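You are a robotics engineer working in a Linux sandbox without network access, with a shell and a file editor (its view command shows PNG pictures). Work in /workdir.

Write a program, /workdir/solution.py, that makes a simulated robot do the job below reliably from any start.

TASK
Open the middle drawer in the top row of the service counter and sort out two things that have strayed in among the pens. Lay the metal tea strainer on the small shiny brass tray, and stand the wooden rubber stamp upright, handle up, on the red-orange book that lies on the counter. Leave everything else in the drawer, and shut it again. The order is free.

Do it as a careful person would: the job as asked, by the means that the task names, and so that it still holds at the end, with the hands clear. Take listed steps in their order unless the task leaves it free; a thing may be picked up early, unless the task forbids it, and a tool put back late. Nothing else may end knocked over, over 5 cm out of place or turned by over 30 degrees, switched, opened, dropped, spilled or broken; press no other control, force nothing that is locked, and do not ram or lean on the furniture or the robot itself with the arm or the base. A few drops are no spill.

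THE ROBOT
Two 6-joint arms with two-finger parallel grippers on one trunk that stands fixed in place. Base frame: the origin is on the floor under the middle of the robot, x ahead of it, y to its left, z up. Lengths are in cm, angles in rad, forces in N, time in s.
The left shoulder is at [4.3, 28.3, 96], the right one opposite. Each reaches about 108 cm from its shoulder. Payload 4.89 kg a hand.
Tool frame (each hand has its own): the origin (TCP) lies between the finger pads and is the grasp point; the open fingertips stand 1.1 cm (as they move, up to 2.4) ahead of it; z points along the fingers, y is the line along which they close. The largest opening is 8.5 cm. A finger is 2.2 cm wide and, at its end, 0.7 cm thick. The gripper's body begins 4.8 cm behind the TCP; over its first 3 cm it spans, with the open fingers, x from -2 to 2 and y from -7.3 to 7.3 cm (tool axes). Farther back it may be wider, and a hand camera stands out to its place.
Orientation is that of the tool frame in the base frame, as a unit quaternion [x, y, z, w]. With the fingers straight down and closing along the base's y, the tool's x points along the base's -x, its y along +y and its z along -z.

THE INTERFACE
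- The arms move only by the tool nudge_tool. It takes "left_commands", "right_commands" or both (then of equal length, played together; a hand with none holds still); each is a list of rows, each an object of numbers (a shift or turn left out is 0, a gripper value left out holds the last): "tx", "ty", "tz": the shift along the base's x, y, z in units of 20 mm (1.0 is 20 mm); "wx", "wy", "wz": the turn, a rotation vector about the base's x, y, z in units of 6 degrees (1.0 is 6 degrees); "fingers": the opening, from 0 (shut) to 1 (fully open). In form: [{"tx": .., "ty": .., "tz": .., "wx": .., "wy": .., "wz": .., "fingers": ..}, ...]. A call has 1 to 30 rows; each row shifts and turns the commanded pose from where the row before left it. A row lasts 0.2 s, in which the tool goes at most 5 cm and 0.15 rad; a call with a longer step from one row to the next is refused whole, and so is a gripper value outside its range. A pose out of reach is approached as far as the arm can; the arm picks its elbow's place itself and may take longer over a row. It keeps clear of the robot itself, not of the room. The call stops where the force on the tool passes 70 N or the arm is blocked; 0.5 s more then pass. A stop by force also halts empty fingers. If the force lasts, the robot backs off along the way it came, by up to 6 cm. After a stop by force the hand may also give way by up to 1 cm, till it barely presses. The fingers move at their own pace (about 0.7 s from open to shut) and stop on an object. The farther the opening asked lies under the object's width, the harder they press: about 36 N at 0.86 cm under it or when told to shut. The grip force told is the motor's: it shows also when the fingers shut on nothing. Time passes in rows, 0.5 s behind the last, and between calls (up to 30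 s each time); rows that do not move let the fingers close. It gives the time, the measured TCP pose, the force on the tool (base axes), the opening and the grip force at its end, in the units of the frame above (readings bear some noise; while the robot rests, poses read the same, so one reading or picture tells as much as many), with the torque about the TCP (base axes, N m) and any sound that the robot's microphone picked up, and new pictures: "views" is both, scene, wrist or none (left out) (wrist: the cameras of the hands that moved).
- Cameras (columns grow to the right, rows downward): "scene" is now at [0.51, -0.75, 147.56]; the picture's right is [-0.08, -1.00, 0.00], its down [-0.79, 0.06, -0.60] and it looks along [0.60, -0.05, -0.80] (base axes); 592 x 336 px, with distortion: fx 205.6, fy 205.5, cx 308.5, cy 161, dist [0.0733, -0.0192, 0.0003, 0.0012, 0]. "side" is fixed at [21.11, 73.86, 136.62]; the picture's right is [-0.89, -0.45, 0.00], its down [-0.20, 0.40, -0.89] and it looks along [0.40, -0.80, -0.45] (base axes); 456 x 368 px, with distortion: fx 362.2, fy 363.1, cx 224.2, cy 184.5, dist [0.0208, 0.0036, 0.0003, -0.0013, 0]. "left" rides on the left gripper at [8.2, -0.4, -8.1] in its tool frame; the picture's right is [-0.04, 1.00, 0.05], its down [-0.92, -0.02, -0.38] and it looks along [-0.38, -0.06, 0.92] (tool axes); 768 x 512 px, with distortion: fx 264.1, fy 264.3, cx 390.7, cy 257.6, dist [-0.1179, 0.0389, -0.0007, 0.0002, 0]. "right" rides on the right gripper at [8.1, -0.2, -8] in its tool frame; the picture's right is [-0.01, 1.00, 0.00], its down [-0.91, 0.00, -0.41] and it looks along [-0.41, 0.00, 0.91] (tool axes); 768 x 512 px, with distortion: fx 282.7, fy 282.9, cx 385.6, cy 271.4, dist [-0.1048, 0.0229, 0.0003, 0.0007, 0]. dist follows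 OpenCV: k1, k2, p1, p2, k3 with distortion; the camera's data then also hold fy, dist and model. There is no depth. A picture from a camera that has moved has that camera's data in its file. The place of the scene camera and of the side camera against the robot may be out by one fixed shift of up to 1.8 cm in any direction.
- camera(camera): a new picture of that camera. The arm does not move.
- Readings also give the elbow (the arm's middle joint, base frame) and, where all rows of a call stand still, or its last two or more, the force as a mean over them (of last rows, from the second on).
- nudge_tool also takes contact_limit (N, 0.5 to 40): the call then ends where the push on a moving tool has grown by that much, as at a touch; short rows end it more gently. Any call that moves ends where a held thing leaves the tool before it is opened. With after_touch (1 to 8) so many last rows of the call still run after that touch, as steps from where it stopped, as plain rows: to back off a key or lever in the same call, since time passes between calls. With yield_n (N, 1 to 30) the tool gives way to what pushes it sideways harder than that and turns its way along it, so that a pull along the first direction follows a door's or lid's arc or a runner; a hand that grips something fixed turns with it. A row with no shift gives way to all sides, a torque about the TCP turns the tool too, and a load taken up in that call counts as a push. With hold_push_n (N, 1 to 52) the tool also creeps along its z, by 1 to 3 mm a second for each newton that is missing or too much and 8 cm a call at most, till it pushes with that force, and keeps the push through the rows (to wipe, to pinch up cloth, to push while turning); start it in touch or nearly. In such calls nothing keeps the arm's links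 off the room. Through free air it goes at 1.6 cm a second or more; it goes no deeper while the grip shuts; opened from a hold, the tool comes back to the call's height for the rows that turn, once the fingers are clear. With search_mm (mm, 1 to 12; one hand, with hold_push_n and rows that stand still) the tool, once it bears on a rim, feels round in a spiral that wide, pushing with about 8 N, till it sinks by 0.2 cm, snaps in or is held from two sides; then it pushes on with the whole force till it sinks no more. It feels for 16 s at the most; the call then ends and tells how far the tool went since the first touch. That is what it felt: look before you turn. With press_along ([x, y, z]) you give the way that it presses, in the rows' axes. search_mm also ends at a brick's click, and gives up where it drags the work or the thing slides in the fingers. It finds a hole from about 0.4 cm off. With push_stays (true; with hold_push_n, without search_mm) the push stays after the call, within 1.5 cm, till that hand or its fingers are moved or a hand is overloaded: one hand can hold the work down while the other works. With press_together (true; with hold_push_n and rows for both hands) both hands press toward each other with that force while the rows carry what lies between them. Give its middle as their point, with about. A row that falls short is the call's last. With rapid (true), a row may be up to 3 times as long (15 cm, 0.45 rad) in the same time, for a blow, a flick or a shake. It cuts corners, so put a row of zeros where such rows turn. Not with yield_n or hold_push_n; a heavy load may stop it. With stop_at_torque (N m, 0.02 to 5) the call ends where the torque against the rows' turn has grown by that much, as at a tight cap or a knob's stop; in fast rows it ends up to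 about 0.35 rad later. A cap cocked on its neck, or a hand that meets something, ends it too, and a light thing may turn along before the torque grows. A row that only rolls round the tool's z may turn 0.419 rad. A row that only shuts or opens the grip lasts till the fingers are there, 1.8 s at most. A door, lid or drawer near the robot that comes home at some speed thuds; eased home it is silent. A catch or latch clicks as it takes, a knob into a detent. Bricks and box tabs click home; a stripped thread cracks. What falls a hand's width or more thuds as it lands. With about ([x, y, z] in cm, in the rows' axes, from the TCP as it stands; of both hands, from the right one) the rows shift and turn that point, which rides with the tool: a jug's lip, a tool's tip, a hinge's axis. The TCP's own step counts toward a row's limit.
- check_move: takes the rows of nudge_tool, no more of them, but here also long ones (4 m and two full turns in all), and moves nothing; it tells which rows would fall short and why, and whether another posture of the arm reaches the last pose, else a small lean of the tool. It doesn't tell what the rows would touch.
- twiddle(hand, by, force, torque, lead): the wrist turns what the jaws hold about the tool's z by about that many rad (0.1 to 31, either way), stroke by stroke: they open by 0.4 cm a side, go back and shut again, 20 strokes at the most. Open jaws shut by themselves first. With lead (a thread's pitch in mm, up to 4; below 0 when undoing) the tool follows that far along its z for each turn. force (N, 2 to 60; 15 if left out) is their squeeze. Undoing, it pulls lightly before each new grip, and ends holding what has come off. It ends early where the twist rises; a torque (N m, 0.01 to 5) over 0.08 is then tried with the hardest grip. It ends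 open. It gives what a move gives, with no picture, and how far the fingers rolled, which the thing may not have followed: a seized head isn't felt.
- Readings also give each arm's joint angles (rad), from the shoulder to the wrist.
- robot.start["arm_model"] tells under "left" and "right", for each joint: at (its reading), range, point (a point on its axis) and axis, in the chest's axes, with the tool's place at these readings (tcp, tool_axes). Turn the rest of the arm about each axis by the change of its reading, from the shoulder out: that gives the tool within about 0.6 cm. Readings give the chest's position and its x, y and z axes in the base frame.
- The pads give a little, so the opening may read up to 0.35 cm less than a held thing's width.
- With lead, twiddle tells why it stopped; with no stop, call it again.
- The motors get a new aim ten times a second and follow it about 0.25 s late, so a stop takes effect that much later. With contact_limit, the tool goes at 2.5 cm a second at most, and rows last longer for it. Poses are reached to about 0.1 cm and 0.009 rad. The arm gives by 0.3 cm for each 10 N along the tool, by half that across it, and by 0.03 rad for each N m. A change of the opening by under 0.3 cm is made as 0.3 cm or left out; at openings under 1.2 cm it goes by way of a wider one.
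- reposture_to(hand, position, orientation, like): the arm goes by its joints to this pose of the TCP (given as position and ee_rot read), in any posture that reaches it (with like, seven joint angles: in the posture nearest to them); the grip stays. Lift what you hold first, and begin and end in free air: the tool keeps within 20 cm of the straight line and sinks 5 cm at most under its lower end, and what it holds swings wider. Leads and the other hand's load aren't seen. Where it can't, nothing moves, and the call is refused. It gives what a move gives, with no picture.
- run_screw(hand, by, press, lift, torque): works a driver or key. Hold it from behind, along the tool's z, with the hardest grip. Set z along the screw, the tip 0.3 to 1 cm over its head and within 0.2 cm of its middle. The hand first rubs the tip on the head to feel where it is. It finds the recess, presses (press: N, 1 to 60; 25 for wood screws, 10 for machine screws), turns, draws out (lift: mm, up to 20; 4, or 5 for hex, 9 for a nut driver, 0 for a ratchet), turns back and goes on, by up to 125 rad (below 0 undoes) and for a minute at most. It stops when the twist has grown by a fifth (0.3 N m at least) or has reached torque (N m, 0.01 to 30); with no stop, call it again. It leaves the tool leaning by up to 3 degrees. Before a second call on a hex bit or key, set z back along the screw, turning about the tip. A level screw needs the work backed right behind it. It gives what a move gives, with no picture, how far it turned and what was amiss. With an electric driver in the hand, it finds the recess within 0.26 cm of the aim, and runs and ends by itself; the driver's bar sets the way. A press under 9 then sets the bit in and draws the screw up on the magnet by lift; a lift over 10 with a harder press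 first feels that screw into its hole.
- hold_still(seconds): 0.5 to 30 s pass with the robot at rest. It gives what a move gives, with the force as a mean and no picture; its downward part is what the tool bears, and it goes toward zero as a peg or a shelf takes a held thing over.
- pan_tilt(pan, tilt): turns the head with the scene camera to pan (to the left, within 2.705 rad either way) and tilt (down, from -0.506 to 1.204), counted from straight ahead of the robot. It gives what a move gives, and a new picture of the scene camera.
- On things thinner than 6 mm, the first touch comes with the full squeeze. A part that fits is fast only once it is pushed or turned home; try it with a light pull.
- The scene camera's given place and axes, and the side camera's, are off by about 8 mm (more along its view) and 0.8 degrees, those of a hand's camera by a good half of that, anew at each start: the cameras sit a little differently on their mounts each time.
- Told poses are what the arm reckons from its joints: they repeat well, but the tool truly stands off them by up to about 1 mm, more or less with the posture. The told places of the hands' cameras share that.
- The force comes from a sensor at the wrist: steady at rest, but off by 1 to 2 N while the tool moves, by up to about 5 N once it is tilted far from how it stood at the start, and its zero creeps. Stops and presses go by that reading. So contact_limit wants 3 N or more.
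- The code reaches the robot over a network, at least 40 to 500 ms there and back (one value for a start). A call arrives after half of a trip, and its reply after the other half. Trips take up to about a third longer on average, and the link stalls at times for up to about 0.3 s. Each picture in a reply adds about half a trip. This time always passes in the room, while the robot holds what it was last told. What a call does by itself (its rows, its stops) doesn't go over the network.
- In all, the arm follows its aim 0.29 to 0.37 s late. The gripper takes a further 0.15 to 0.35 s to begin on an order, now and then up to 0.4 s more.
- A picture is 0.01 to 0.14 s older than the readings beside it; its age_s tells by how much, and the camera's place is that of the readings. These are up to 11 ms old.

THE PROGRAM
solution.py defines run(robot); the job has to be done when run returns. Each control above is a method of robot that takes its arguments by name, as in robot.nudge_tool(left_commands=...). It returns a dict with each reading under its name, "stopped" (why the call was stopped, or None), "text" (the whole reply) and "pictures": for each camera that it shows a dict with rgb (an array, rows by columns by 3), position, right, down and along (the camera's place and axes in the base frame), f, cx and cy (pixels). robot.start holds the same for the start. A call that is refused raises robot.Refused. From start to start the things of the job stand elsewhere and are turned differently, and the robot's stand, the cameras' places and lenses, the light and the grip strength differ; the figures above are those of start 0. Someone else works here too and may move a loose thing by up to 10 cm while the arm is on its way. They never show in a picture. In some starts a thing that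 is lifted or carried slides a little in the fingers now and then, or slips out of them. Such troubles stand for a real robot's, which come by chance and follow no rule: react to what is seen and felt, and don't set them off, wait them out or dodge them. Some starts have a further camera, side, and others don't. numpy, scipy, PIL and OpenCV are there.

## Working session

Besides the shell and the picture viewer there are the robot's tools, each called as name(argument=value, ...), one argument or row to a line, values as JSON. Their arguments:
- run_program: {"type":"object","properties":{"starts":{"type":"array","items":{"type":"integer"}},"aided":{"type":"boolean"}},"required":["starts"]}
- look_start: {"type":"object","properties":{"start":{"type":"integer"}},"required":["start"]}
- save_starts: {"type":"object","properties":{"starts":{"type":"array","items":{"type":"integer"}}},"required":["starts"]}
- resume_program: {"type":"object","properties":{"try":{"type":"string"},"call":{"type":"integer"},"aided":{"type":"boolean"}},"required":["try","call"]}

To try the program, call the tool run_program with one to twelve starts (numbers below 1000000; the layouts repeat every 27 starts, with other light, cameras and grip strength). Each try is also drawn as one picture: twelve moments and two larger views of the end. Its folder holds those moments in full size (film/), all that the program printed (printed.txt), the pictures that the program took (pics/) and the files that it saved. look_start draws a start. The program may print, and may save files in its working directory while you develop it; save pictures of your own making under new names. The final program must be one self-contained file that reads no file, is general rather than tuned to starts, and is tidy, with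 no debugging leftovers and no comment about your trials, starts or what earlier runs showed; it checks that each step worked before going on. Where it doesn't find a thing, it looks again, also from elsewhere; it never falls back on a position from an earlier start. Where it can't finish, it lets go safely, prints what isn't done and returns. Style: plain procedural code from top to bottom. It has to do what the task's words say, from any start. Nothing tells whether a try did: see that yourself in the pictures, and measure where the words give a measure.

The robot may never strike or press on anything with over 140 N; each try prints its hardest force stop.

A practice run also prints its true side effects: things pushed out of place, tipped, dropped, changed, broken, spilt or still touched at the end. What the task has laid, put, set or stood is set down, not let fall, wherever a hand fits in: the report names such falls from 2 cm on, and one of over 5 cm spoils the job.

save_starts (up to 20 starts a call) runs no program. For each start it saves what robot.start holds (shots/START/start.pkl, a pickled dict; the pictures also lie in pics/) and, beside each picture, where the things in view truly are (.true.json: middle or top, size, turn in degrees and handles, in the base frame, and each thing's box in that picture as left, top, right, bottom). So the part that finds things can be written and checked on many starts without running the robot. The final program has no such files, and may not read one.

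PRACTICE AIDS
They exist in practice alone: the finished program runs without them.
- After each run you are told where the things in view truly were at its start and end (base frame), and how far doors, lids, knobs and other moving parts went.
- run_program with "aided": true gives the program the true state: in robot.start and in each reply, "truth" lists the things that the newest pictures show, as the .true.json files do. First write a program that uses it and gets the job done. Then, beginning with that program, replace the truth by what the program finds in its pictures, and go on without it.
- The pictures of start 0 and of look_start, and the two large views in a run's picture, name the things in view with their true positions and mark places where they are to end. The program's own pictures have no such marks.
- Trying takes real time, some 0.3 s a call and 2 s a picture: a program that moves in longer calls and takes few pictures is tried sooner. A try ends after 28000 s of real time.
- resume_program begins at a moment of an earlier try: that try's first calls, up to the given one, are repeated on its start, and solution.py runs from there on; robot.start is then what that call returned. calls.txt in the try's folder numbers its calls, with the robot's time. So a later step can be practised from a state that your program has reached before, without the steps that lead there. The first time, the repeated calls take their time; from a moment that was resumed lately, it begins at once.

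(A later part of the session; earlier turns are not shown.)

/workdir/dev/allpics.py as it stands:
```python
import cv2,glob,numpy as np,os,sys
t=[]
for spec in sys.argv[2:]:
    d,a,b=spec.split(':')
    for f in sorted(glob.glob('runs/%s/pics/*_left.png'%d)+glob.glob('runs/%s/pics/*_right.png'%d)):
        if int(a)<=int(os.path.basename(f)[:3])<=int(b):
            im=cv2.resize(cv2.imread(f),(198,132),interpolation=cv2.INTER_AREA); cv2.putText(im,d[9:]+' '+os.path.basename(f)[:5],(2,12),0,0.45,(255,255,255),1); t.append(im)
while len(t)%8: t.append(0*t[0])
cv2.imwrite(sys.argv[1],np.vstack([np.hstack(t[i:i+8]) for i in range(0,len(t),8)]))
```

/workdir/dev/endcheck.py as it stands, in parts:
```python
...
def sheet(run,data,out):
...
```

View /workdir/dev/m0.png

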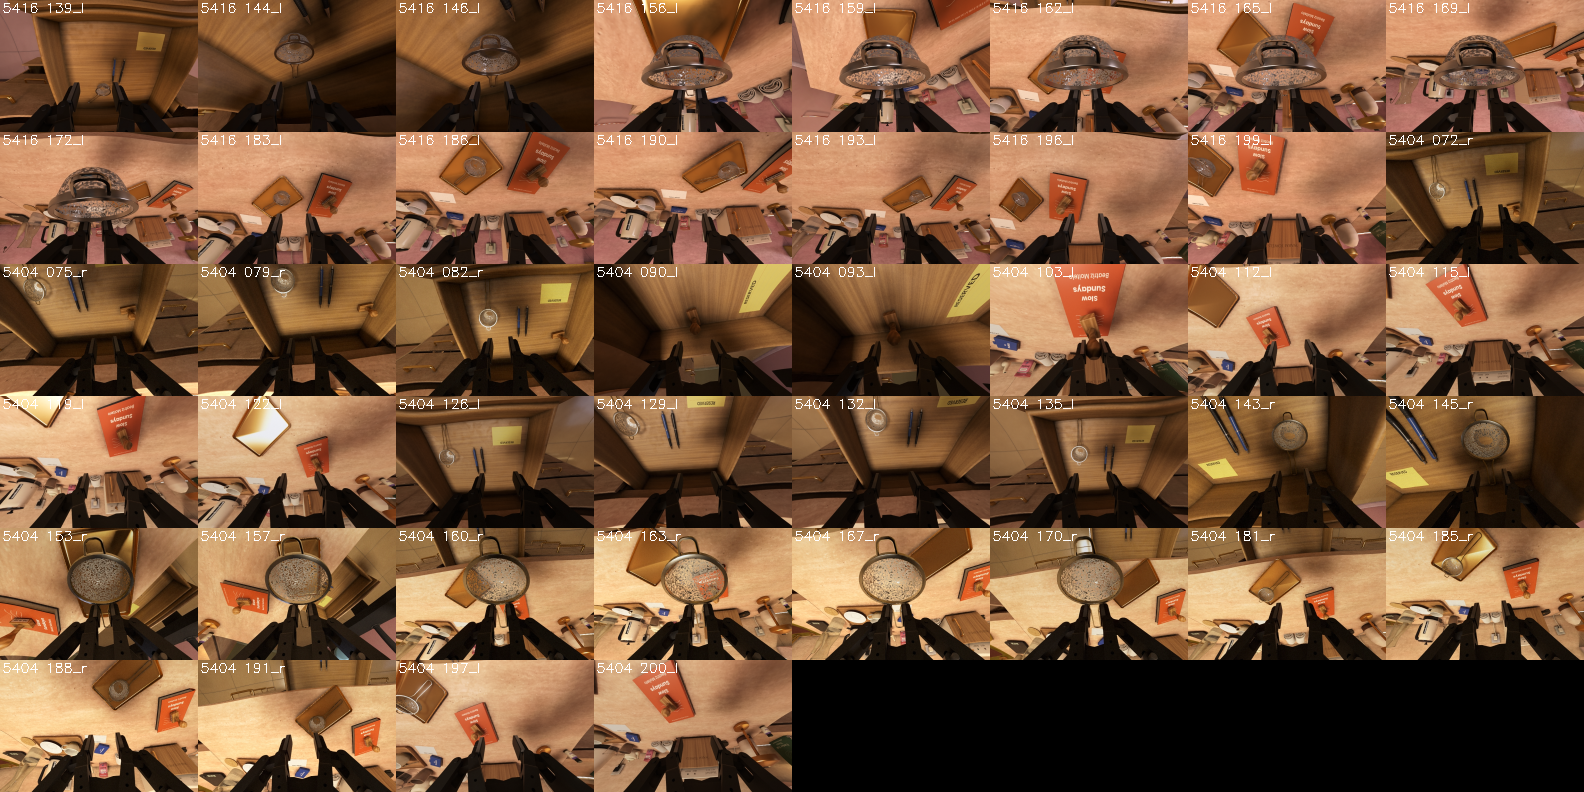

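View /workdir/dev/end24.png

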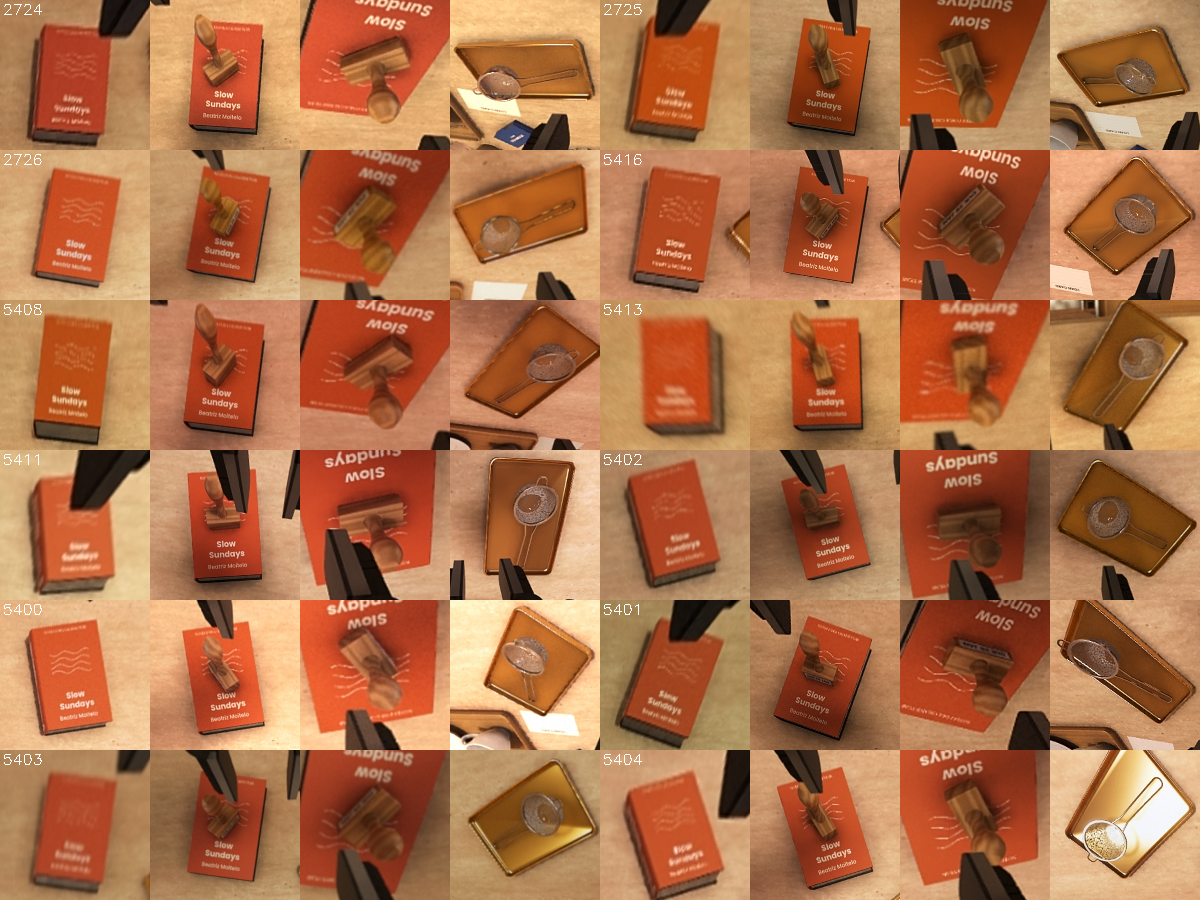

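run_program(
  starts=[5405,5406,5407,5409,5410,5412,5414,5415,5417,5418,5419,5420],
)

```text
start 5405: the program ran to its end; ended at 294 s after 185 calls; force stops 0; side effects: none; picture: runs/025_start5405/film.png
truly, at the start (base frame, cm): middle top drawer middle [77.4, -4.9, 61.8], slid to 7.16 (shut 0.0, open 40.0); rubber stamp middle [66.8, -0.5, 62.0], turned 23.0 degrees; book middle [91.2, 13.7, 85.8], turned -103.0 degrees; brass tray top [81.3, -11.4, 85.1], turned 156.0 degrees; brass tray middle [81.3, -11.4, 85.4], turned 156.0 degrees
truly, at the end (base frame, cm): middle top drawer middle [84.5, -4.9, 61.8], slid to 0.0 (shut 0.0, open 40.0); rubber stamp middle [91.4, 13.7, 91.2], turned 132.0 degrees; book middle [91.2, 13.7, 85.8], turned -90.0 degrees; tea strainer middle [81.2, -11.4, 87.4], turned -23.0 degrees; brass tray top [81.3, -11.4, 85.1], turned 156.0 degrees
truly, parts that move: middle top drawer slides from 0 (shut) to 400 (open) mm: 71.6 at the start, -0 to 391.9 on the way, 0 at the end; cover of slow sundays turns from 0 (shut) to 178 (open) degrees: -0 at the start, -0 to -0 on the way, -0 at the end; middle second drawer slides from 0 (shut) to 400 (open) mm: 59.5 at the start, 59.5 to 59.5 on the way, 59.5 at the end; towel warmer door turns from 0 (shut) to 110 (open) degrees: 0 at the start, 0 to 0 on the way, 0 at the end; towel warmer switch turns from 0 (shut) to 44 (open) degrees: 0 at the start, 0 to 0 on the way, 0 at the end; ink pad lid turns from 0 (shut) to 120 (open) degrees: -0 at the start, -0 to -0 on the way, -0 at the end; lamp button slides from 0 (shut) to 2 (open) mm: -0 at the start, -0 to -0 on the way, -0 at the end; right top drawer slides from 0 (shut) to 400 (open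) mm: 0 at the start, 0 to 0 on the way, 0 at the end
All done.

start 5406: the program ran to its end; ended at 350 s after 188 calls; force stops 0; side effects: none; picture: runs/025_start5406/film.png
truly, at the start (base frame, cm): middle top drawer middle [95.6, 22.7, 62.8], slid to 0.0 (shut 0.0, open 40.0); book middle [105.7, 39.4, 86.8], turned -91.0 degrees; brass tray top [95.5, -15.2, 86.1], turned -76.0 degrees
truly, at the end (base frame, cm): middle top drawer middle [95.6, 22.7, 62.8], slid to 0.0 (shut 0.0, open 40.0); rubber stamp middle [105.9, 39.4, 92.2], turned 163.0 degrees; book middle [105.7, 39.4, 86.8], turned -74.0 degrees; tea strainer middle [95.6, -14.7, 88.4], turned 113.0 degrees; brass tray top [95.5, -15.2, 86.1], turned -76.0 degrees
truly, parts that move: middle top drawer slides from 0 (shut) to 400 (open) mm: 0 at the start, 0 to 393.8 on the way, 0 at the end; cover of slow sundays turns from 0 (shut) to 178 (open) degrees: -0 at the start, -0 to -0 on the way, -0 at the end; middle second drawer slides from 0 (shut) to 400 (open) mm: 0 at the start, 0 to 0 on the way, 0 at the end; towel warmer door turns from 0 (shut) to 110 (open) degrees: 0 at the start, 0 to 0 on the way, 0 at the end; ink pad lid turns from 0 (shut) to 120 (open) degrees: -0 at the start, -0 to -0 on the way, -0 at the end; towel warmer switch turns from 0 (shut) to 44 (open) degrees: 0 at the start, 0 to 0 on the way, 0 at the end; lamp button slides from 0 (shut) to 2 (open) mm: -0 at the start, -0 to -0 on the way, -0 at the end; right top drawer slides from 0 (shut) to 400 (open) mm: 0 at the start, 0 to 0 on the way, 0 at the end
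All done.

start 5407: the program ran to its end; ended at 508 s after 249 calls; force stops 0; side effects: none; picture: runs/025_start5407/film.png
truly, at the start (base frame, cm): middle top drawer middle [83.7, 1.5, 62.8], slid to 5.42 (shut 0.0, open 40.0); rubber stamp middle [81.8, -4.3, 62.9], turned 1.0 degrees; book middle [96.7, 19.1, 86.8], turned -88.0 degrees; brass tray top [97.8, -1.1, 86.0], turned 162.0 degrees
truly, at the end (base frame, cm): middle top drawer middle [89.1, 1.8, 62.8], slid to 0.0 (shut 0.0, open 40.0); rubber stamp middle [97.0, 19.0, 92.1], turned 150.0 degrees; book middle [96.7, 19.1, 86.8], turned -67.0 degrees; tea strainer middle [98.1, -1.3, 88.4], turned -18.0 degrees; brass tray top [97.8, -1.1, 86.0], turned 162.0 degrees
truly, parts that move: middle top drawer slides from 0 (shut) to 400 (open) mm: 54.2 at the start, -0 to 393.6 on the way, 0 at the end; cover of slow sundays turns from 0 (shut) to 178 (open) degrees: -0 at the start, -0 to -0 on the way, -0 at the end; middle second drawer slides from 0 (shut) to 400 (open) mm: 0 at the start, 0 to 0 on the way, 0 at the end; towel warmer door turns from 0 (shut) to 110 (open) degrees: 0 at the start, 0 to 0 on the way, 0 at the end; ink pad lid turns from 0 (shut) to 120 (open) degrees: -0 at the start, -0 to -0 on the way, -0 at the end; right top drawer slides from 0 (shut) to 400 (open) mm: 0 at the start, 0 to 0 on the way, 0 at the end; towel warmer switch turns from 0 (shut) to 44 (open) degrees: 0 at the start, 0 to 0 on the way, 0 at the end; lamp button slides from 0 (shut) to 2 (open) mm: -0 at the start, -0 to -0 on the way, -0 at the end
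The stamp slipped out of the fingers.
All done.

start 5409: the program ran to its end; ended at 293 s after 182 calls; force stops 0; side effects: none; picture: runs/025_start5409/film.png
truly, at the start (base frame, cm): middle top drawer middle [88.5, 2.0, 62.2], slid to 0.0 (shut 0.0, open 40.0); book middle [95.4, 20.9, 86.2], turned -88.0 degrees; brass tray top [84.1, -4.8, 85.5], turned 140.0 degrees; cover of slow sundays middle [95.4, 20.7, 87.5], turned to -0.0 degrees (shut 0.0, open 178.0)
truly, at the end (base frame, cm): middle top drawer middle [88.5, 2.0, 62.2], slid to 0.0 (shut 0.0, open 40.0); rubber stamp middle [95.5, 20.9, 91.6], turned 17.0 degrees; book middle [95.4, 20.9, 86.2], turned -85.0 degrees; tea strainer middle [84.4, -4.4, 87.8], turned 145.0 degrees; brass tray top [84.1, -4.8, 85.5], turned 140.0 degrees
truly, parts that move: middle top drawer slides from 0 (shut) to 400 (open) mm: 0 at the start, 0 to 391.4 on the way, 0 at the end; cover of slow sundays turns from 0 (shut) to 178 (open) degrees: -0 at the start, -0 to -0 on the way, -0 at the end; lamp button slides from 0 (shut) to 2 (open) mm: -0 at the start, -0 to -0 on the way, -0 at the end; middle second drawer slides from 0 (shut) to 400 (open) mm: 73.3 at the start, 73.3 to 73.3 on the way, 73.3 at the end; towel warmer door turns from 0 (shut) to 110 (open) degrees: 0 at the start, 0 to 0 on the way, 0 at the end; towel warmer switch turns from 0 (shut) to 44 (open) degrees: 0 at the start, 0 to 0 on the way, 0 at the end; left top drawer slides from 0 (shut) to 400 (open) mm: 0 at the start, 0 to 0 on the way, 0 at the end
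All done.

start 5410: the program ran to its end; ended at 336 s after 206 calls; force stops 0; side effects: none; picture: runs/025_start5410/film.png
truly, at the start (base frame, cm): middle top drawer middle [84.7, -10.5, 62.5], slid to 3.33 (shut 0.0, open 40.0); rubber stamp middle [78.9, -13.3, 62.7], turned -56.0 degrees; book middle [104.0, -3.5, 86.5], turned -117.0 degrees; brass tray top [65.9, -38.7, 85.8], turned -106.0 degrees; brass tray middle [65.9, -38.7, 86.1], turned -106.0 degrees; teacup middle [81.7, -58.7, 89.1], turned -160.0 degrees; loan card middle [90.3, -45.3, 85.4], turned -139.0 degrees; tea tray middle [78.0, -68.0, 86.3], turned -133.0 degrees; saucer middle [72.8, -72.1, 87.0], turned -130.0 degrees
truly, at the end (base frame, cm): middle top drawer middle [87.3, -12.7, 62.5], slid to 0.0 (shut 0.0, open 40.0); rubber stamp middle [98.6, -3.4, 91.9], turned -77.0 degrees; book middle [104.0, -3.5, 86.5], turned -156.0 degrees; tea strainer middle [65.9, -38.8, 88.1], turned -86.0 degrees; brass tray top [65.9, -38.7, 85.8], turned -106.0 degrees
truly, parts that move: middle top drawer slides from 0 (shut) to 400 (open) mm: 33.3 at the start, -0 to 394.6 on the way, 0 at the end; middle second drawer slides from 0 (shut) to 400 (open) mm: 59 at the start, 59 to 59 on the way, 59 at the end; cover of slow sundays turns from 0 (shut) to 178 (open) degrees: -0 at the start, -0 to -0 on the way, -0 at the end; towel warmer door turns from 0 (shut) to 110 (open) degrees: 0 at the start, 0 to 0 on the way, 0 at the end; towel warmer switch turns from 0 (shut) to 44 (open) degrees: 0 at the start, 0 to 0 on the way, 0 at the end; right top drawer slides from 0 (shut) to 400 (open) mm: 0 at the start, 0 to 0 on the way, 0 at the end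; ink pad lid turns from 0 (shut) to 120 (open) degrees: -0 at the start, -0 to -0 on the way, -0 at the end; left top drawer slides from 0 (shut) to 400 (open) mm: 79.1 at the start, 79.1 to 79.1 on the way, 79.1 at the end
All done.

start 5412: the program ran to its end; ended at 305 s after 189 calls; force stops 0; side effects: none; picture: runs/025_start5412/film.png
truly, at the start (base frame, cm): middle top drawer middle [85.3, 4.1, 61.3], slid to 0.0 (shut 0.0, open 40.0); book middle [90.0, 23.8, 85.3], turned -70.0 degrees; brass tray top [80.3, -16.2, 84.6], turned -172.0 degrees; cover of slow sundays middle [90.0, 23.6, 86.6], turned to -0.0 degrees (shut 0.0, open 178.0); brass tray middle [80.3, -16.2, 84.9], turned -172.0 degrees
truly, at the end (base frame, cm): middle top drawer middle [85.3, 4.1, 61.3], slid to 0.0 (shut 0.0, open 40.0); rubber stamp middle [90.0, 23.6, 90.7], turned 81.0 degrees; book middle [90.0, 23.8, 85.3], turned -69.0 degrees; tea strainer middle [80.2, -16.3, 87.0], turned -172.0 degrees; brass tray top [80.3, -16.2, 84.6], turned -172.0 degrees
truly, parts that move: middle top drawer slides from 0 (shut) to 400 (open) mm: 0 at the start, 0 to 389.8 on the way, 0 at the end; cover of slow sundays turns from 0 (shut) to 178 (open) degrees: -0 at the start, -0 to -0 on the way, -0 at the end; middle second drawer slides from 0 (shut) to 400 (open) mm: 0 at the start, 0 to 0 on the way, 0 at the end; towel warmer door turns from 0 (shut) to 110 (open) degrees: 0 at the start, 0 to 0 on the way, 0 at the end; towel warmer switch turns from 0 (shut) to 44 (open) degrees: 0 at the start, 0 to 0 on the way, 0 at the end; ink pad lid turns from 0 (shut) to 120 (open) degrees: -0 at the start, -0 to -0 on the way, -0 at the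 end; right top drawer slides from 0 (shut) to 400 (open) mm: 0 at the start, 0 to 0 on the way, 0 at the end; left top drawer slides from 0 (shut) to 400 (open) mm: 0 at the start, 0 to 0 on the way, 0 at the end
All done.

start 5414: the program ran to its end; ended at 295 s after 181 calls; force stops 0; side effects: none; picture: runs/025_start5414/film.png
truly, at the start (base frame, cm): middle top drawer middle [78.7, 9.0, 61.3], slid to 7.73 (shut 0.0, open 40.0); rubber stamp middle [83.4, 16.7, 61.5], turned -140.0 degrees; book middle [93.4, 27.7, 85.4], turned -78.0 degrees; tea strainer middle [85.2, -1.2, 60.0], turned -177.0 degrees; brass tray top [80.3, -8.6, 84.6], turned 6.0 degrees; brass tray middle [80.3, -8.6, 84.9], turned 6.0 degrees; cover of slow sundays middle [93.5, 27.5, 86.7], turned to -0.0 degrees (shut 0.0, open 178.0)
truly, at the end (base frame, cm): middle top drawer middle [86.4, 9.7, 61.3], slid to 0.0 (shut 0.0, open 40.0); rubber stamp middle [93.6, 27.6, 90.7], turned -137.0 degrees; book middle [93.4, 27.7, 85.4], turned -71.0 degrees; tea strainer middle [80.2, -8.6, 87.0], turned -173.0 degrees; brass tray top [80.3, -8.6, 84.6], turned 6.0 degrees
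truly, parts that move: middle top drawer slides from 0 (shut) to 400 (open) mm: 77.3 at the start, -0 to 392 on the way, 0 at the end; cover of slow sundays turns from 0 (shut) to 178 (open) degrees: -0 at the start, -0 to -0 on the way, -0 at the end; middle second drawer slides from 0 (shut) to 400 (open) mm: 0 at the start, 0 to 0 on the way, 0 at the end; towel warmer door turns from 0 (shut) to 110 (open) degrees: 0 at the start, 0 to 0 on the way, 0 at the end; towel warmer switch turns from 0 (shut) to 44 (open) degrees: 0 at the start, 0 to 0 on the way, 0 at the end; ink pad lid turns from 0 (shut) to 120 (open) degrees: -0 at the start, -0 to -0 on the way, -0 at the end; right top drawer slides from 0 (shut) to 400 (open) mm: 0 at the start, 0 to 0 on the way, 0 at the end; left top drawer slides from 0 (shut) to 400 (open) mm: 0 at the start, 0 to 0 on the way, 0 at the end
All done.

start 5415: the program ran to its end; ended at 282 s after 180 calls; force stops 0; side effects: none; picture: runs/025_start5415/film.png
truly, at the start (base frame, cm): middle top drawer middle [86.9, -15.1, 61.2], slid to 0.0 (shut 0.0, open 40.0); book middle [98.2, 0.3, 85.2], turned -86.0 degrees; brass tray top [80.0, -32.2, 84.4], turned -31.0 degrees; brass tray middle [80.0, -32.2, 84.7], turned -31.0 degrees
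truly, at the end (base frame, cm): middle top drawer middle [86.9, -15.1, 61.2], slid to 0.0 (shut 0.0, open 40.0); rubber stamp middle [98.4, 0.3, 90.5], turned 80.0 degrees; book middle [98.2, 0.3, 85.2], turned -65.0 degrees; tea strainer middle [78.9, -31.4, 86.8], turned -31.0 degrees; brass tray top [80.0, -32.2, 84.4], turned -31.0 degrees
truly, parts that move: middle top drawer slides from 0 (shut) to 400 (open) mm: 0 at the start, 0 to 398.3 on the way, 0 at the end; cover of slow sundays turns from 0 (shut) to 178 (open) degrees: -0 at the start, -0 to -0 on the way, -0 at the end; middle second drawer slides from 0 (shut) to 400 (open) mm: 0 at the start, 0 to 0 on the way, 0 at the end; towel warmer door turns from 0 (shut) to 110 (open) degrees: 0 at the start, 0 to 0 on the way, 0 at the end; towel warmer switch turns from 0 (shut) to 44 (open) degrees: 0 at the start, 0 to 0 on the way, 0 at the end; ink pad lid turns from 0 (shut) to 120 (open) degrees: -0 at the start, -0 to -0 on the way, -0 at the end; left top drawer slides from 0 (shut) to 400 (open) mm: 0 at the start, 0 to 0 on the way, 0 at the end
All done.

start 5417: the program ran to its end; ended at 316 s after 186 calls; force stops 0; side effects: none; picture: runs/025_start5417/film.png
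truly, at the start (base frame, cm): middle top drawer middle [87.6, -4.2, 61.3], slid to 0.0 (shut 0.0, open 40.0); book middle [93.9, 14.7, 85.3], turned -91.0 degrees; brass tray top [82.9, -15.9, 84.6], turned -49.0 degrees; brass tray middle [82.9, -15.9, 84.9], turned -49.0 degrees
truly, at the end (base frame, cm): middle top drawer middle [87.6, -4.2, 61.3], slid to 0.0 (shut 0.0, open 40.0); rubber stamp middle [94.0, 14.8, 90.7], turned -2.0 degrees; book middle [93.9, 14.7, 85.3], turned -77.0 degrees; tea strainer middle [83.2, -15.6, 86.9], turned -44.0 degrees; brass tray top [82.9, -15.9, 84.6], turned -49.0 degrees
truly, parts that move: middle top drawer slides from 0 (shut) to 400 (open) mm: 0 at the start, 0 to 391 on the way, 0 at the end; cover of slow sundays turns from 0 (shut) to 178 (open) degrees: -0 at the start, -0 to -0 on the way, -0 at the end; middle second drawer slides from 0 (shut) to 400 (open) mm: 0 at the start, 0 to 0 on the way, 0 at the end; towel warmer door turns from 0 (shut) to 110 (open) degrees: 0 at the start, 0 to 0 on the way, 0 at the end; ink pad lid turns from 0 (shut) to 120 (open) degrees: -0 at the start, -0 to -0 on the way, -0 at the end; towel warmer switch turns from 0 (shut) to 44 (open) degrees: 0 at the start, 0 to 0 on the way, 0 at the end; right top drawer slides from 0 (shut) to 400 (open) mm: 0 at the start, 0 to 0 on the way, 0 at the end
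All done.

start 5418: the program ran to its end; ended at 329 s after 192 calls; force stops 0; side effects: none; picture: runs/025_start5418/film.png
truly, at the start (base frame, cm): middle top drawer middle [85.9, 8.2, 62.3], slid to 0.0 (shut 0.0, open 40.0); book middle [91.1, 27.6, 86.3], turned -68.0 degrees; brass tray top [93.9, -1.7, 85.6], turned 161.0 degrees; brass tray middle [93.9, -1.7, 85.9], turned 161.0 degrees
truly, at the end (base frame, cm): middle top drawer middle [85.9, 8.2, 62.3], slid to 0.0 (shut 0.0, open 40.0); rubber stamp middle [91.1, 27.7, 91.7], turned -144.0 degrees; book middle [91.1, 27.6, 86.3], turned -62.0 degrees; tea strainer middle [94.0, -0.9, 88.0], turned 168.0 degrees; brass tray top [93.9, -1.7, 85.6], turned 161.0 degrees
truly, parts that move: middle top drawer slides from 0 (shut) to 400 (open) mm: 0 at the start, 0 to 394.3 on the way, 0 at the end; cover of slow sundays turns from 0 (shut) to 178 (open) degrees: -0 at the start, -0 to -0 on the way, -0 at the end; towel warmer door turns from 0 (shut) to 110 (open) degrees: 0 at the start, 0 to 0 on the way, 0 at the end; middle second drawer slides from 0 (shut) to 400 (open) mm: 0 at the start, 0 to 0 on the way, 0 at the end; towel warmer switch turns from 0 (shut) to 44 (open) degrees: 0 at the start, 0 to 0 on the way, 0 at the end; ink pad lid turns from 0 (shut) to 120 (open) degrees: -0 at the start, -0 to -0 on the way, -0 at the end; left top drawer slides from 0 (shut) to 400 (open) mm: 0 at the start, 0 to 0 on the way, 0 at the end
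All done.

start 5419: the program ran to its end; ended at 298 s after 189 calls; force stops 0; side effects: none; picture: runs/025_start5419/film.png
truly, at the start (base frame, cm): middle top drawer middle [74.0, -10.3, 62.2], slid to 4.67 (shut 0.0, open 40.0); rubber stamp middle [64.2, -13.1, 62.3], turned 37.0 degrees; book middle [89.8, 9.7, 86.2], turned -100.0 degrees; brass tray top [78.9, -44.5, 85.4], turned 105.0 degrees; brass tray middle [78.9, -44.5, 85.7], turned 105.0 degrees; cover of slow sundays middle [89.8, 9.5, 87.5], turned to -0.0 degrees (shut 0.0, open 178.0); teacup middle [99.1, -52.4, 88.7], turned -127.0 degrees
truly, at the end (base frame, cm): middle top drawer middle [78.7, -10.8, 62.2], slid to 0.0 (shut 0.0, open 40.0); rubber stamp middle [89.8, 9.6, 91.5], turned 139.0 degrees; book middle [89.8, 9.7, 86.2], turned -103.0 degrees; tea strainer middle [78.8, -44.9, 87.8], turned 107.0 degrees; brass tray top [78.9, -44.5, 85.4], turned 105.0 degrees
truly, parts that move: middle top drawer slides from 0 (shut) to 400 (open) mm: 46.7 at the start, -0 to 394 on the way, 0 at the end; cover of slow sundays turns from 0 (shut) to 178 (open) degrees: -0 at the start, -0 to -0 on the way, -0 at the end; towel warmer door turns from 0 (shut) to 110 (open) degrees: 0 at the start, 0 to 0 on the way, 0 at the end; middle second drawer slides from 0 (shut) to 400 (open) mm: 0 at the start, 0 to 0 on the way, 0 at the end; towel warmer switch turns from 0 (shut) to 44 (open) degrees: 0 at the start, 0 to 0 on the way, 0 at the end; ink pad lid turns from 0 (shut) to 120 (open) degrees: -0 at the start, -0 to -0 on the way, -0 at the end; right top drawer slides from 0 (shut) to 400 (open) mm: 60.3 at the start, 60.3 to 60.3 on the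 way, 60.3 at the end; left top drawer slides from 0 (shut) to 400 (open) mm: 0 at the start, 0 to 0 on the way, 0 at the end
All done.

start 5420: the program ran to its end; ended at 354 s after 228 calls; force stops 0; side effects: none; picture: runs/025_start5420/film.png
truly, at the start (base frame, cm): middle top drawer middle [88.2, -6.8, 61.8], slid to 0.0 (shut 0.0, open 40.0); book middle [95.7, 11.2, 85.8], turned -71.0 degrees; tea strainer middle [79.1, -16.4, 60.4], turned 96.0 degrees; brass tray top [86.2, -29.5, 85.0], turned 19.0 degrees; brass tray middle [86.2, -29.5, 85.3], turned 19.0 degrees
truly, at the end (base frame, cm): middle top drawer middle [88.2, -6.8, 61.8], slid to 0.0 (shut 0.0, open 40.0); rubber stamp middle [95.7, 11.1, 91.1], turned -131.0 degrees; book middle [95.7, 11.2, 85.8], turned -74.0 degrees; tea strainer middle [86.3, -29.4, 87.4], turned 21.0 degrees; brass tray top [86.2, -29.5, 85.0], turned 19.0 degrees
truly, parts that move: middle top drawer slides from 0 (shut) to 400 (open) mm: 0 at the start, 0 to 393.6 on the way, 0 at the end; cover of slow sundays turns from 0 (shut) to 178 (open) degrees: -0 at the start, -0 to -0 on the way, -0 at the end; middle second drawer slides from 0 (shut) to 400 (open) mm: 0 at the start, 0 to 0 on the way, 0 at the end; towel warmer door turns from 0 (shut) to 110 (open) degrees: 0 at the start, 0 to 0 on the way, 0 at the end; left top drawer slides from 0 (shut) to 400 (open) mm: 0 at the start, 0 to 0 on the way, 0 at the end; towel warmer switch turns from 0 (shut) to 44 (open) degrees: 0 at the start, 0 to 0 on the way, 0 at the end; right top drawer slides from 0 (shut) to 400 (open) mm: 0 at the start, 0 to 0 on the way, 0 at the end
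The stamp slipped out of the fingers.
All done.
```

run_program(
  starts=[5421,5422,5423],
)

```text
start 5421: the program ran to its end; ended at 343 s after 195 calls; force stops 0; side effects: none; picture: runs/026_start5421/film.png
truly, at the start (base frame, cm): middle top drawer middle [80.6, 6.6, 62.6], slid to 2.87 (shut 0.0, open 40.0); book middle [91.1, 29.2, 86.6], turned -75.0 degrees; brass tray top [94.2, -2.4, 85.9], turned -43.0 degrees
truly, at the end (base frame, cm): middle top drawer middle [83.4, 6.9, 62.6], slid to 0.0 (shut 0.0, open 40.0); rubber stamp middle [91.3, 29.2, 92.0], turned 75.0 degrees; book middle [91.1, 29.2, 86.6], turned -56.0 degrees; tea strainer middle [95.2, -3.5, 88.2], turned 137.0 degrees; brass tray top [94.2, -2.4, 85.9], turned -43.0 degrees
truly, parts that move: middle top drawer slides from 0 (shut) to 400 (open) mm: 28.7 at the start, -0 to 392.5 on the way, 0 at the end; cover of slow sundays turns from 0 (shut) to 178 (open) degrees: -0 at the start, -0 to -0 on the way, -0 at the end; towel warmer door turns from 0 (shut) to 110 (open) degrees: 0 at the start, 0 to 0 on the way, 0 at the end; middle second drawer slides from 0 (shut) to 400 (open) mm: 0 at the start, 0 to 0 on the way, 0 at the end; left top drawer slides from 0 (shut) to 400 (open) mm: 51.3 at the start, 51.3 to 51.3 on the way, 51.3 at the end; towel warmer switch turns from 0 (shut) to 44 (open) degrees: 0 at the start, 0 to 0 on the way, 0 at the end; lamp button slides from 0 (shut) to 2 (open) mm: -0 at the start, -0 to -0 on the way, -0 at the end; ink pad lid turns from 0 (shut) to 120 (open) degrees: -0 at the start, -0 to -0 on the way, -0 at the end
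All done.

start 5422: the program ran to its end; ended at 375 s after 184 calls; force stops 0; side effects: none; picture: runs/026_start5422/film.png
truly, at the start (base frame, cm): middle top drawer middle [84.6, -5.9, 63.0], slid to 4.14 (shut 0.0, open 40.0); book middle [97.0, 11.0, 87.0], turned -93.0 degrees; tea strainer middle [90.8, -19.4, 61.6], turned -150.0 degrees; brass tray top [87.5, -37.6, 86.2], turned 117.0 degrees; brass tray middle [87.5, -37.6, 86.5], turned 117.0 degrees
truly, at the end (base frame, cm): middle top drawer middle [88.8, -5.8, 63.0], slid to 0.0 (shut 0.0, open 40.0); rubber stamp middle [97.0, 11.1, 92.3], turned -167.0 degrees; book middle [97.0, 11.0, 87.0], turned -95.0 degrees; tea strainer middle [87.6, -38.0, 88.6], turned 117.0 degrees; brass tray top [87.6, -37.6, 86.2], turned 117.0 degrees
truly, parts that move: middle top drawer slides from 0 (shut) to 400 (open) mm: 41.4 at the start, -0 to 395 on the way, 0 at the end; cover of slow sundays turns from 0 (shut) to 178 (open) degrees: -0 at the start, -0 to -0 on the way, -0 at the end; middle second drawer slides from 0 (shut) to 400 (open) mm: 48.7 at the start, 48.7 to 48.7 on the way, 48.7 at the end; towel warmer door turns from 0 (shut) to 110 (open) degrees: 0 at the start, 0 to 0 on the way, 0 at the end; towel warmer switch turns from 0 (shut) to 44 (open) degrees: 0 at the start, 0 to 0 on the way, 0 at the end; right top drawer slides from 0 (shut) to 400 (open) mm: 0 at the start, 0 to 0 on the way, 0 at the end
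All done.

start 5423: the program ran to its end; ended at 339 s after 214 calls; force stops 0; side effects: none; picture: runs/026_start5423/film.png
truly, at the start (base frame, cm): middle top drawer middle [83.3, 2.5, 62.6], slid to 0.0 (shut 0.0, open 40.0); book middle [91.8, 22.0, 86.7], turned -84.0 degrees; brass tray top [73.7, -9.8, 85.9], turned 160.0 degrees; brass tray middle [73.7, -9.8, 86.2], turned 160.0 degrees; cover of slow sundays middle [91.8, 21.8, 88.0], turned to -0.0 degrees (shut 0.0, open 178.0)
truly, at the end (base frame, cm): middle top drawer middle [83.3, 2.5, 62.6], slid to 0.0 (shut 0.0, open 40.0); rubber stamp middle [92.1, 21.8, 92.0], turned -146.0 degrees; book middle [91.8, 22.0, 86.7], turned -72.0 degrees; tea strainer middle [73.7, -10.0, 88.3], turned 159.0 degrees; brass tray top [73.7, -9.8, 85.9], turned 160.0 degrees
truly, parts that move: middle top drawer slides from 0 (shut) to 400 (open) mm: 0 at the start, 0 to 394.4 on the way, 0 at the end; cover of slow sundays turns from 0 (shut) to 178 (open) degrees: -0 at the start, -0 to -0 on the way, -0 at the end; towel warmer door turns from 0 (shut) to 110 (open) degrees: 0 at the start, 0 to 0 on the way, 0 at the end; middle second drawer slides from 0 (shut) to 400 (open) mm: 0 at the start, 0 to 0 on the way, 0 at the end; towel warmer switch turns from 0 (shut) to 44 (open) degrees: 0 at the start, 0 to 0 on the way, 0 at the end; left top drawer slides from 0 (shut) to 400 (open) mm: 0 at the start, 0 to 0 on the way, 0 at the end
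All done.
```

```bash
cd /workdir && python3 dev/allpics.py dev/m0.png 025_start5407:100:205 025_start5420:85:165; python3 dev/allpics.py dev/m1.png 025_start5410:85:200 026_start5423:120:215
python3 - <<'E'
import sys; sys.path.insert(0,'dev')
import endcheck,cv2,numpy as np
D={5405:([91.2,13.7,85.8],[81.3,-11.4,85.1]),5406:([105.7,39.4,86.8],[95.5,-15.2,86.1]),5407:([96.7,19.1,86.8],[97.8,-1.1,86.0]),5409:([95.4,20.9,86.2],[84.1,-4.8,85.5]),5410:([104.0,-3.5,86.5],[65.9,-38.7,85.8]),5412:([90.0,23.8,85.3],[80.3,-16.2,84.6]),5414:([93.4,27.7,85.4],[80.3,-8.6,84.6]),5415:([98.2,0.3,85.2],[80.0,-32.2,84.4]),5417:([93.9,14.7,85.3],[82.9,-15.9,84.6]),5418:([91.1,27.6,86.3],[93.9,-1.7,85.6]),5419:([89.8,9.7,86.2],[78.9,-44.5,85.4]),5420:([95.7,11.2,85.8],[86.2,-29.5,85.0])}
endcheck.sheet('025',D,'dev/end25.png')
endcheck.sheet('026',{5421:([91.1,29.2,86.6],[94.2,-2.4,85.9]),5422:([97.0,11.0,87.0],[87.5,-37.6,86.2]),5423:([91.8,22.0,86.7],[73.7,-9.8,85.9])},'dev/end26.png')
cv2.imwrite('dev/end25.png',np.vstack([cv2.imread('dev/end25.png'),cv2.imread('dev/end26.png')]))
E
cat runs/02[456]_*/printed.txt | sort | uniq -c; md5sum solution.py runs/02[456]_*/solution.py | cut -c1-32 | uniq -c; grep -n "open(\|note(\|keep(\|truth\|pickle" solution.py
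```

```text
     27 All done.
      2 The stamp slipped out of the fingers.
     28 9a1429c679aa5cbc9f2e10d675d579e8
```

View /workdir/dev/m0.png

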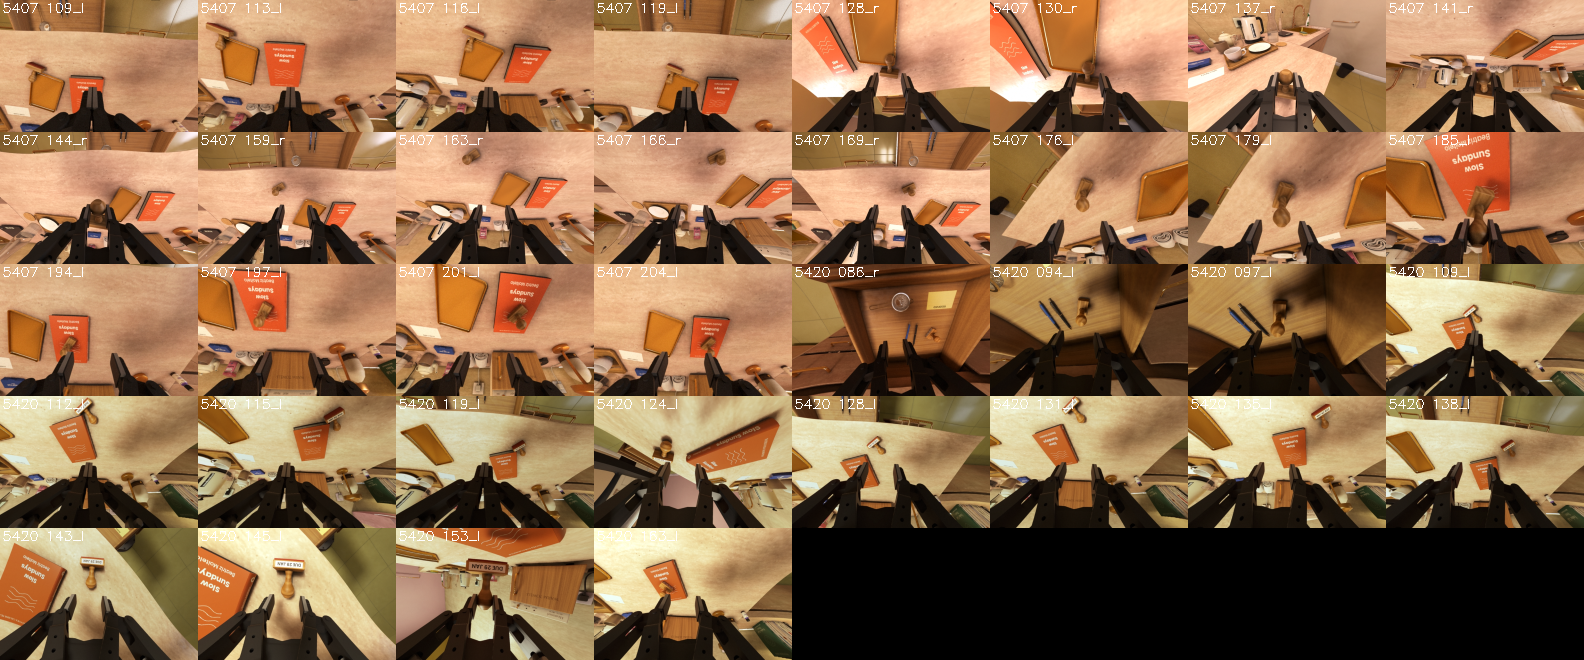

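View /workdir/dev/m1.png

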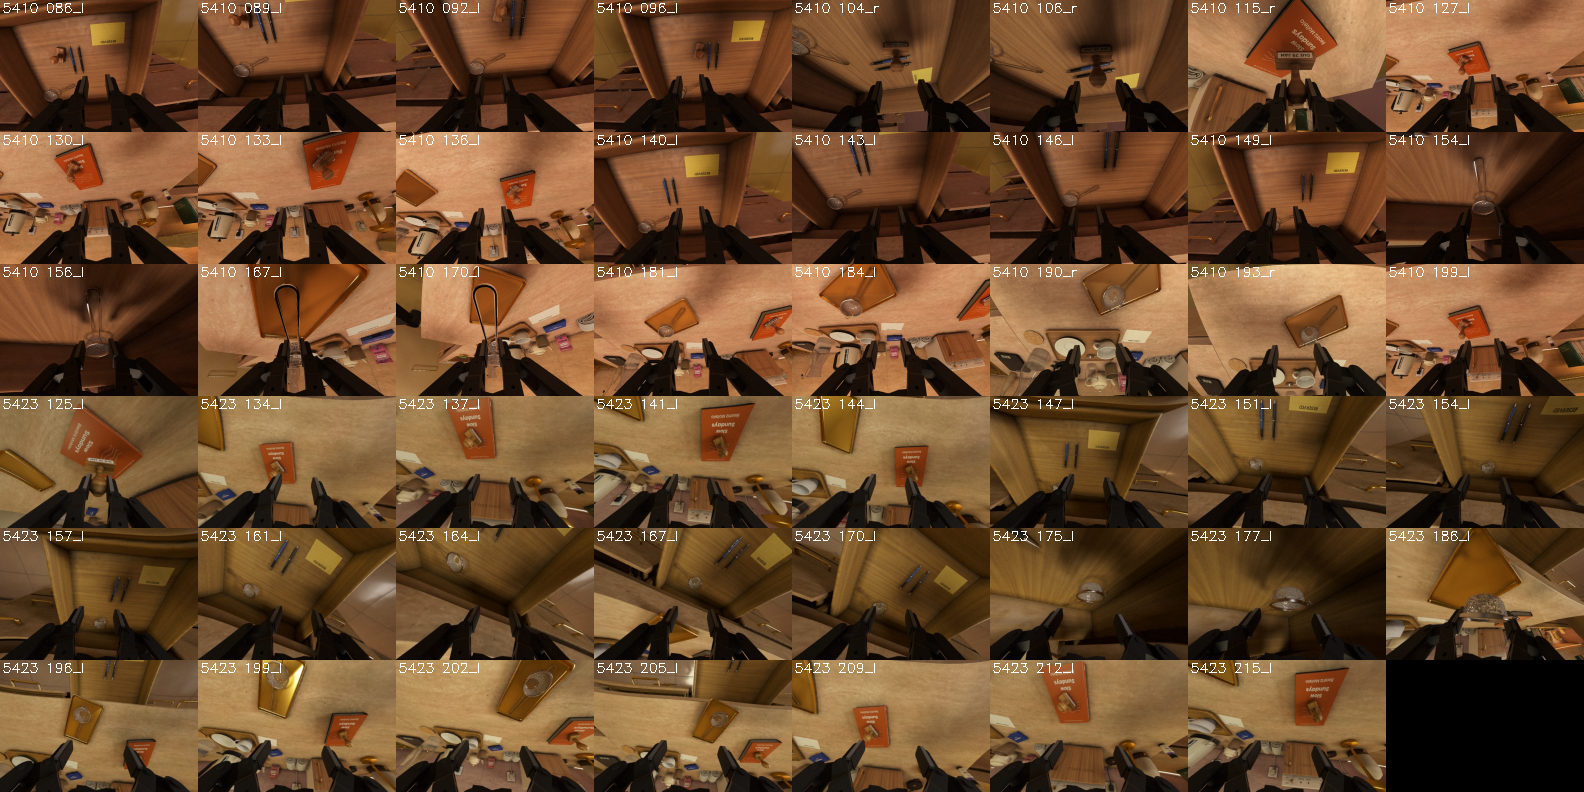

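View /workdir/dev/end25.png

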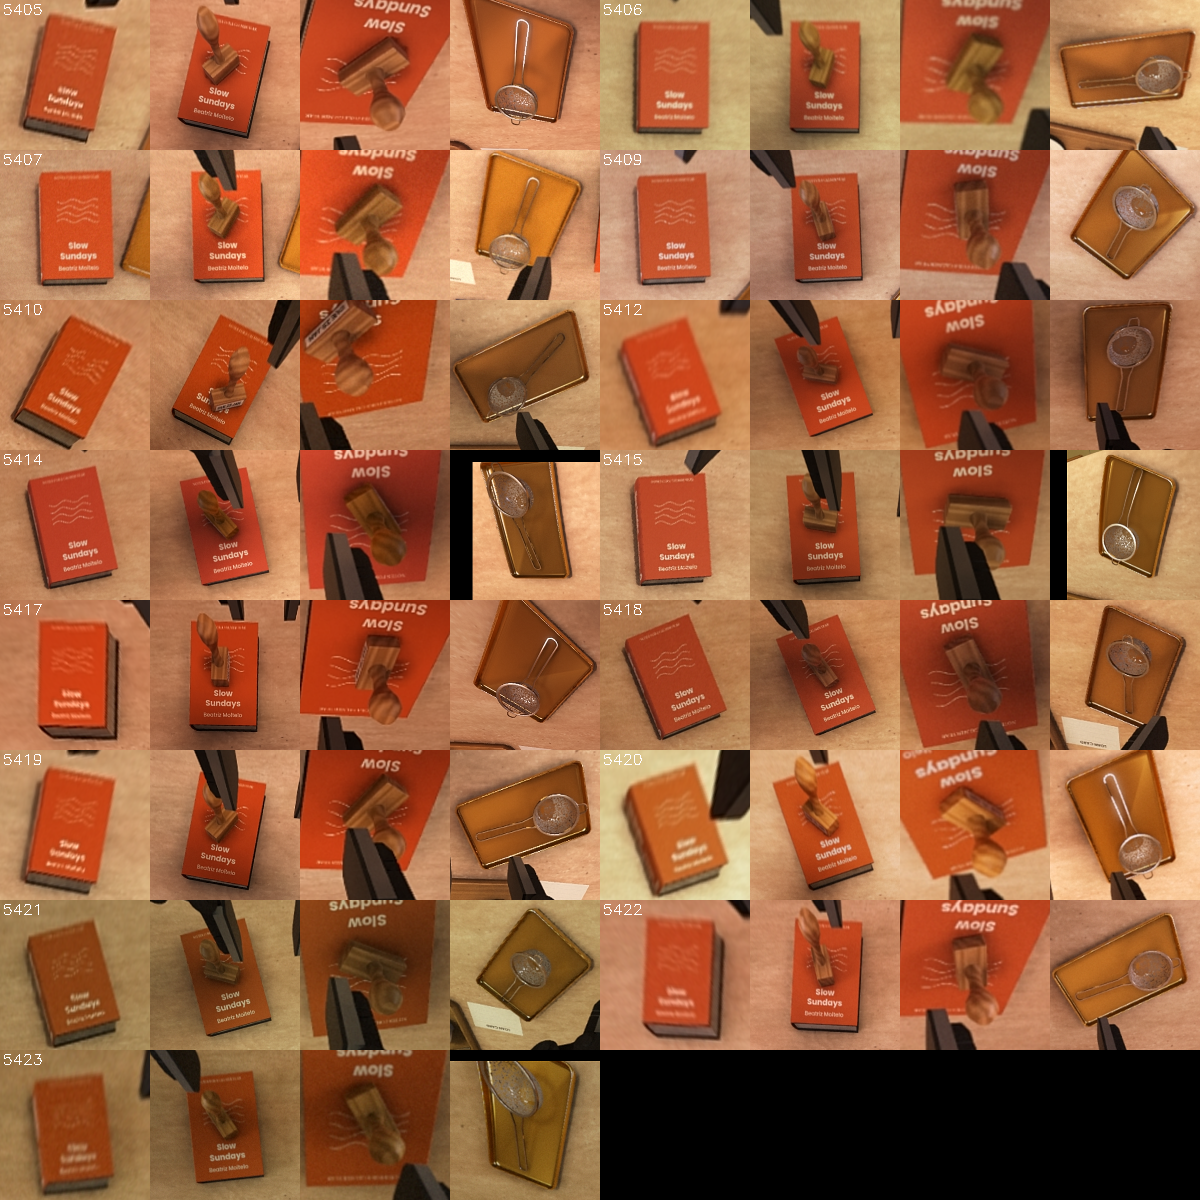

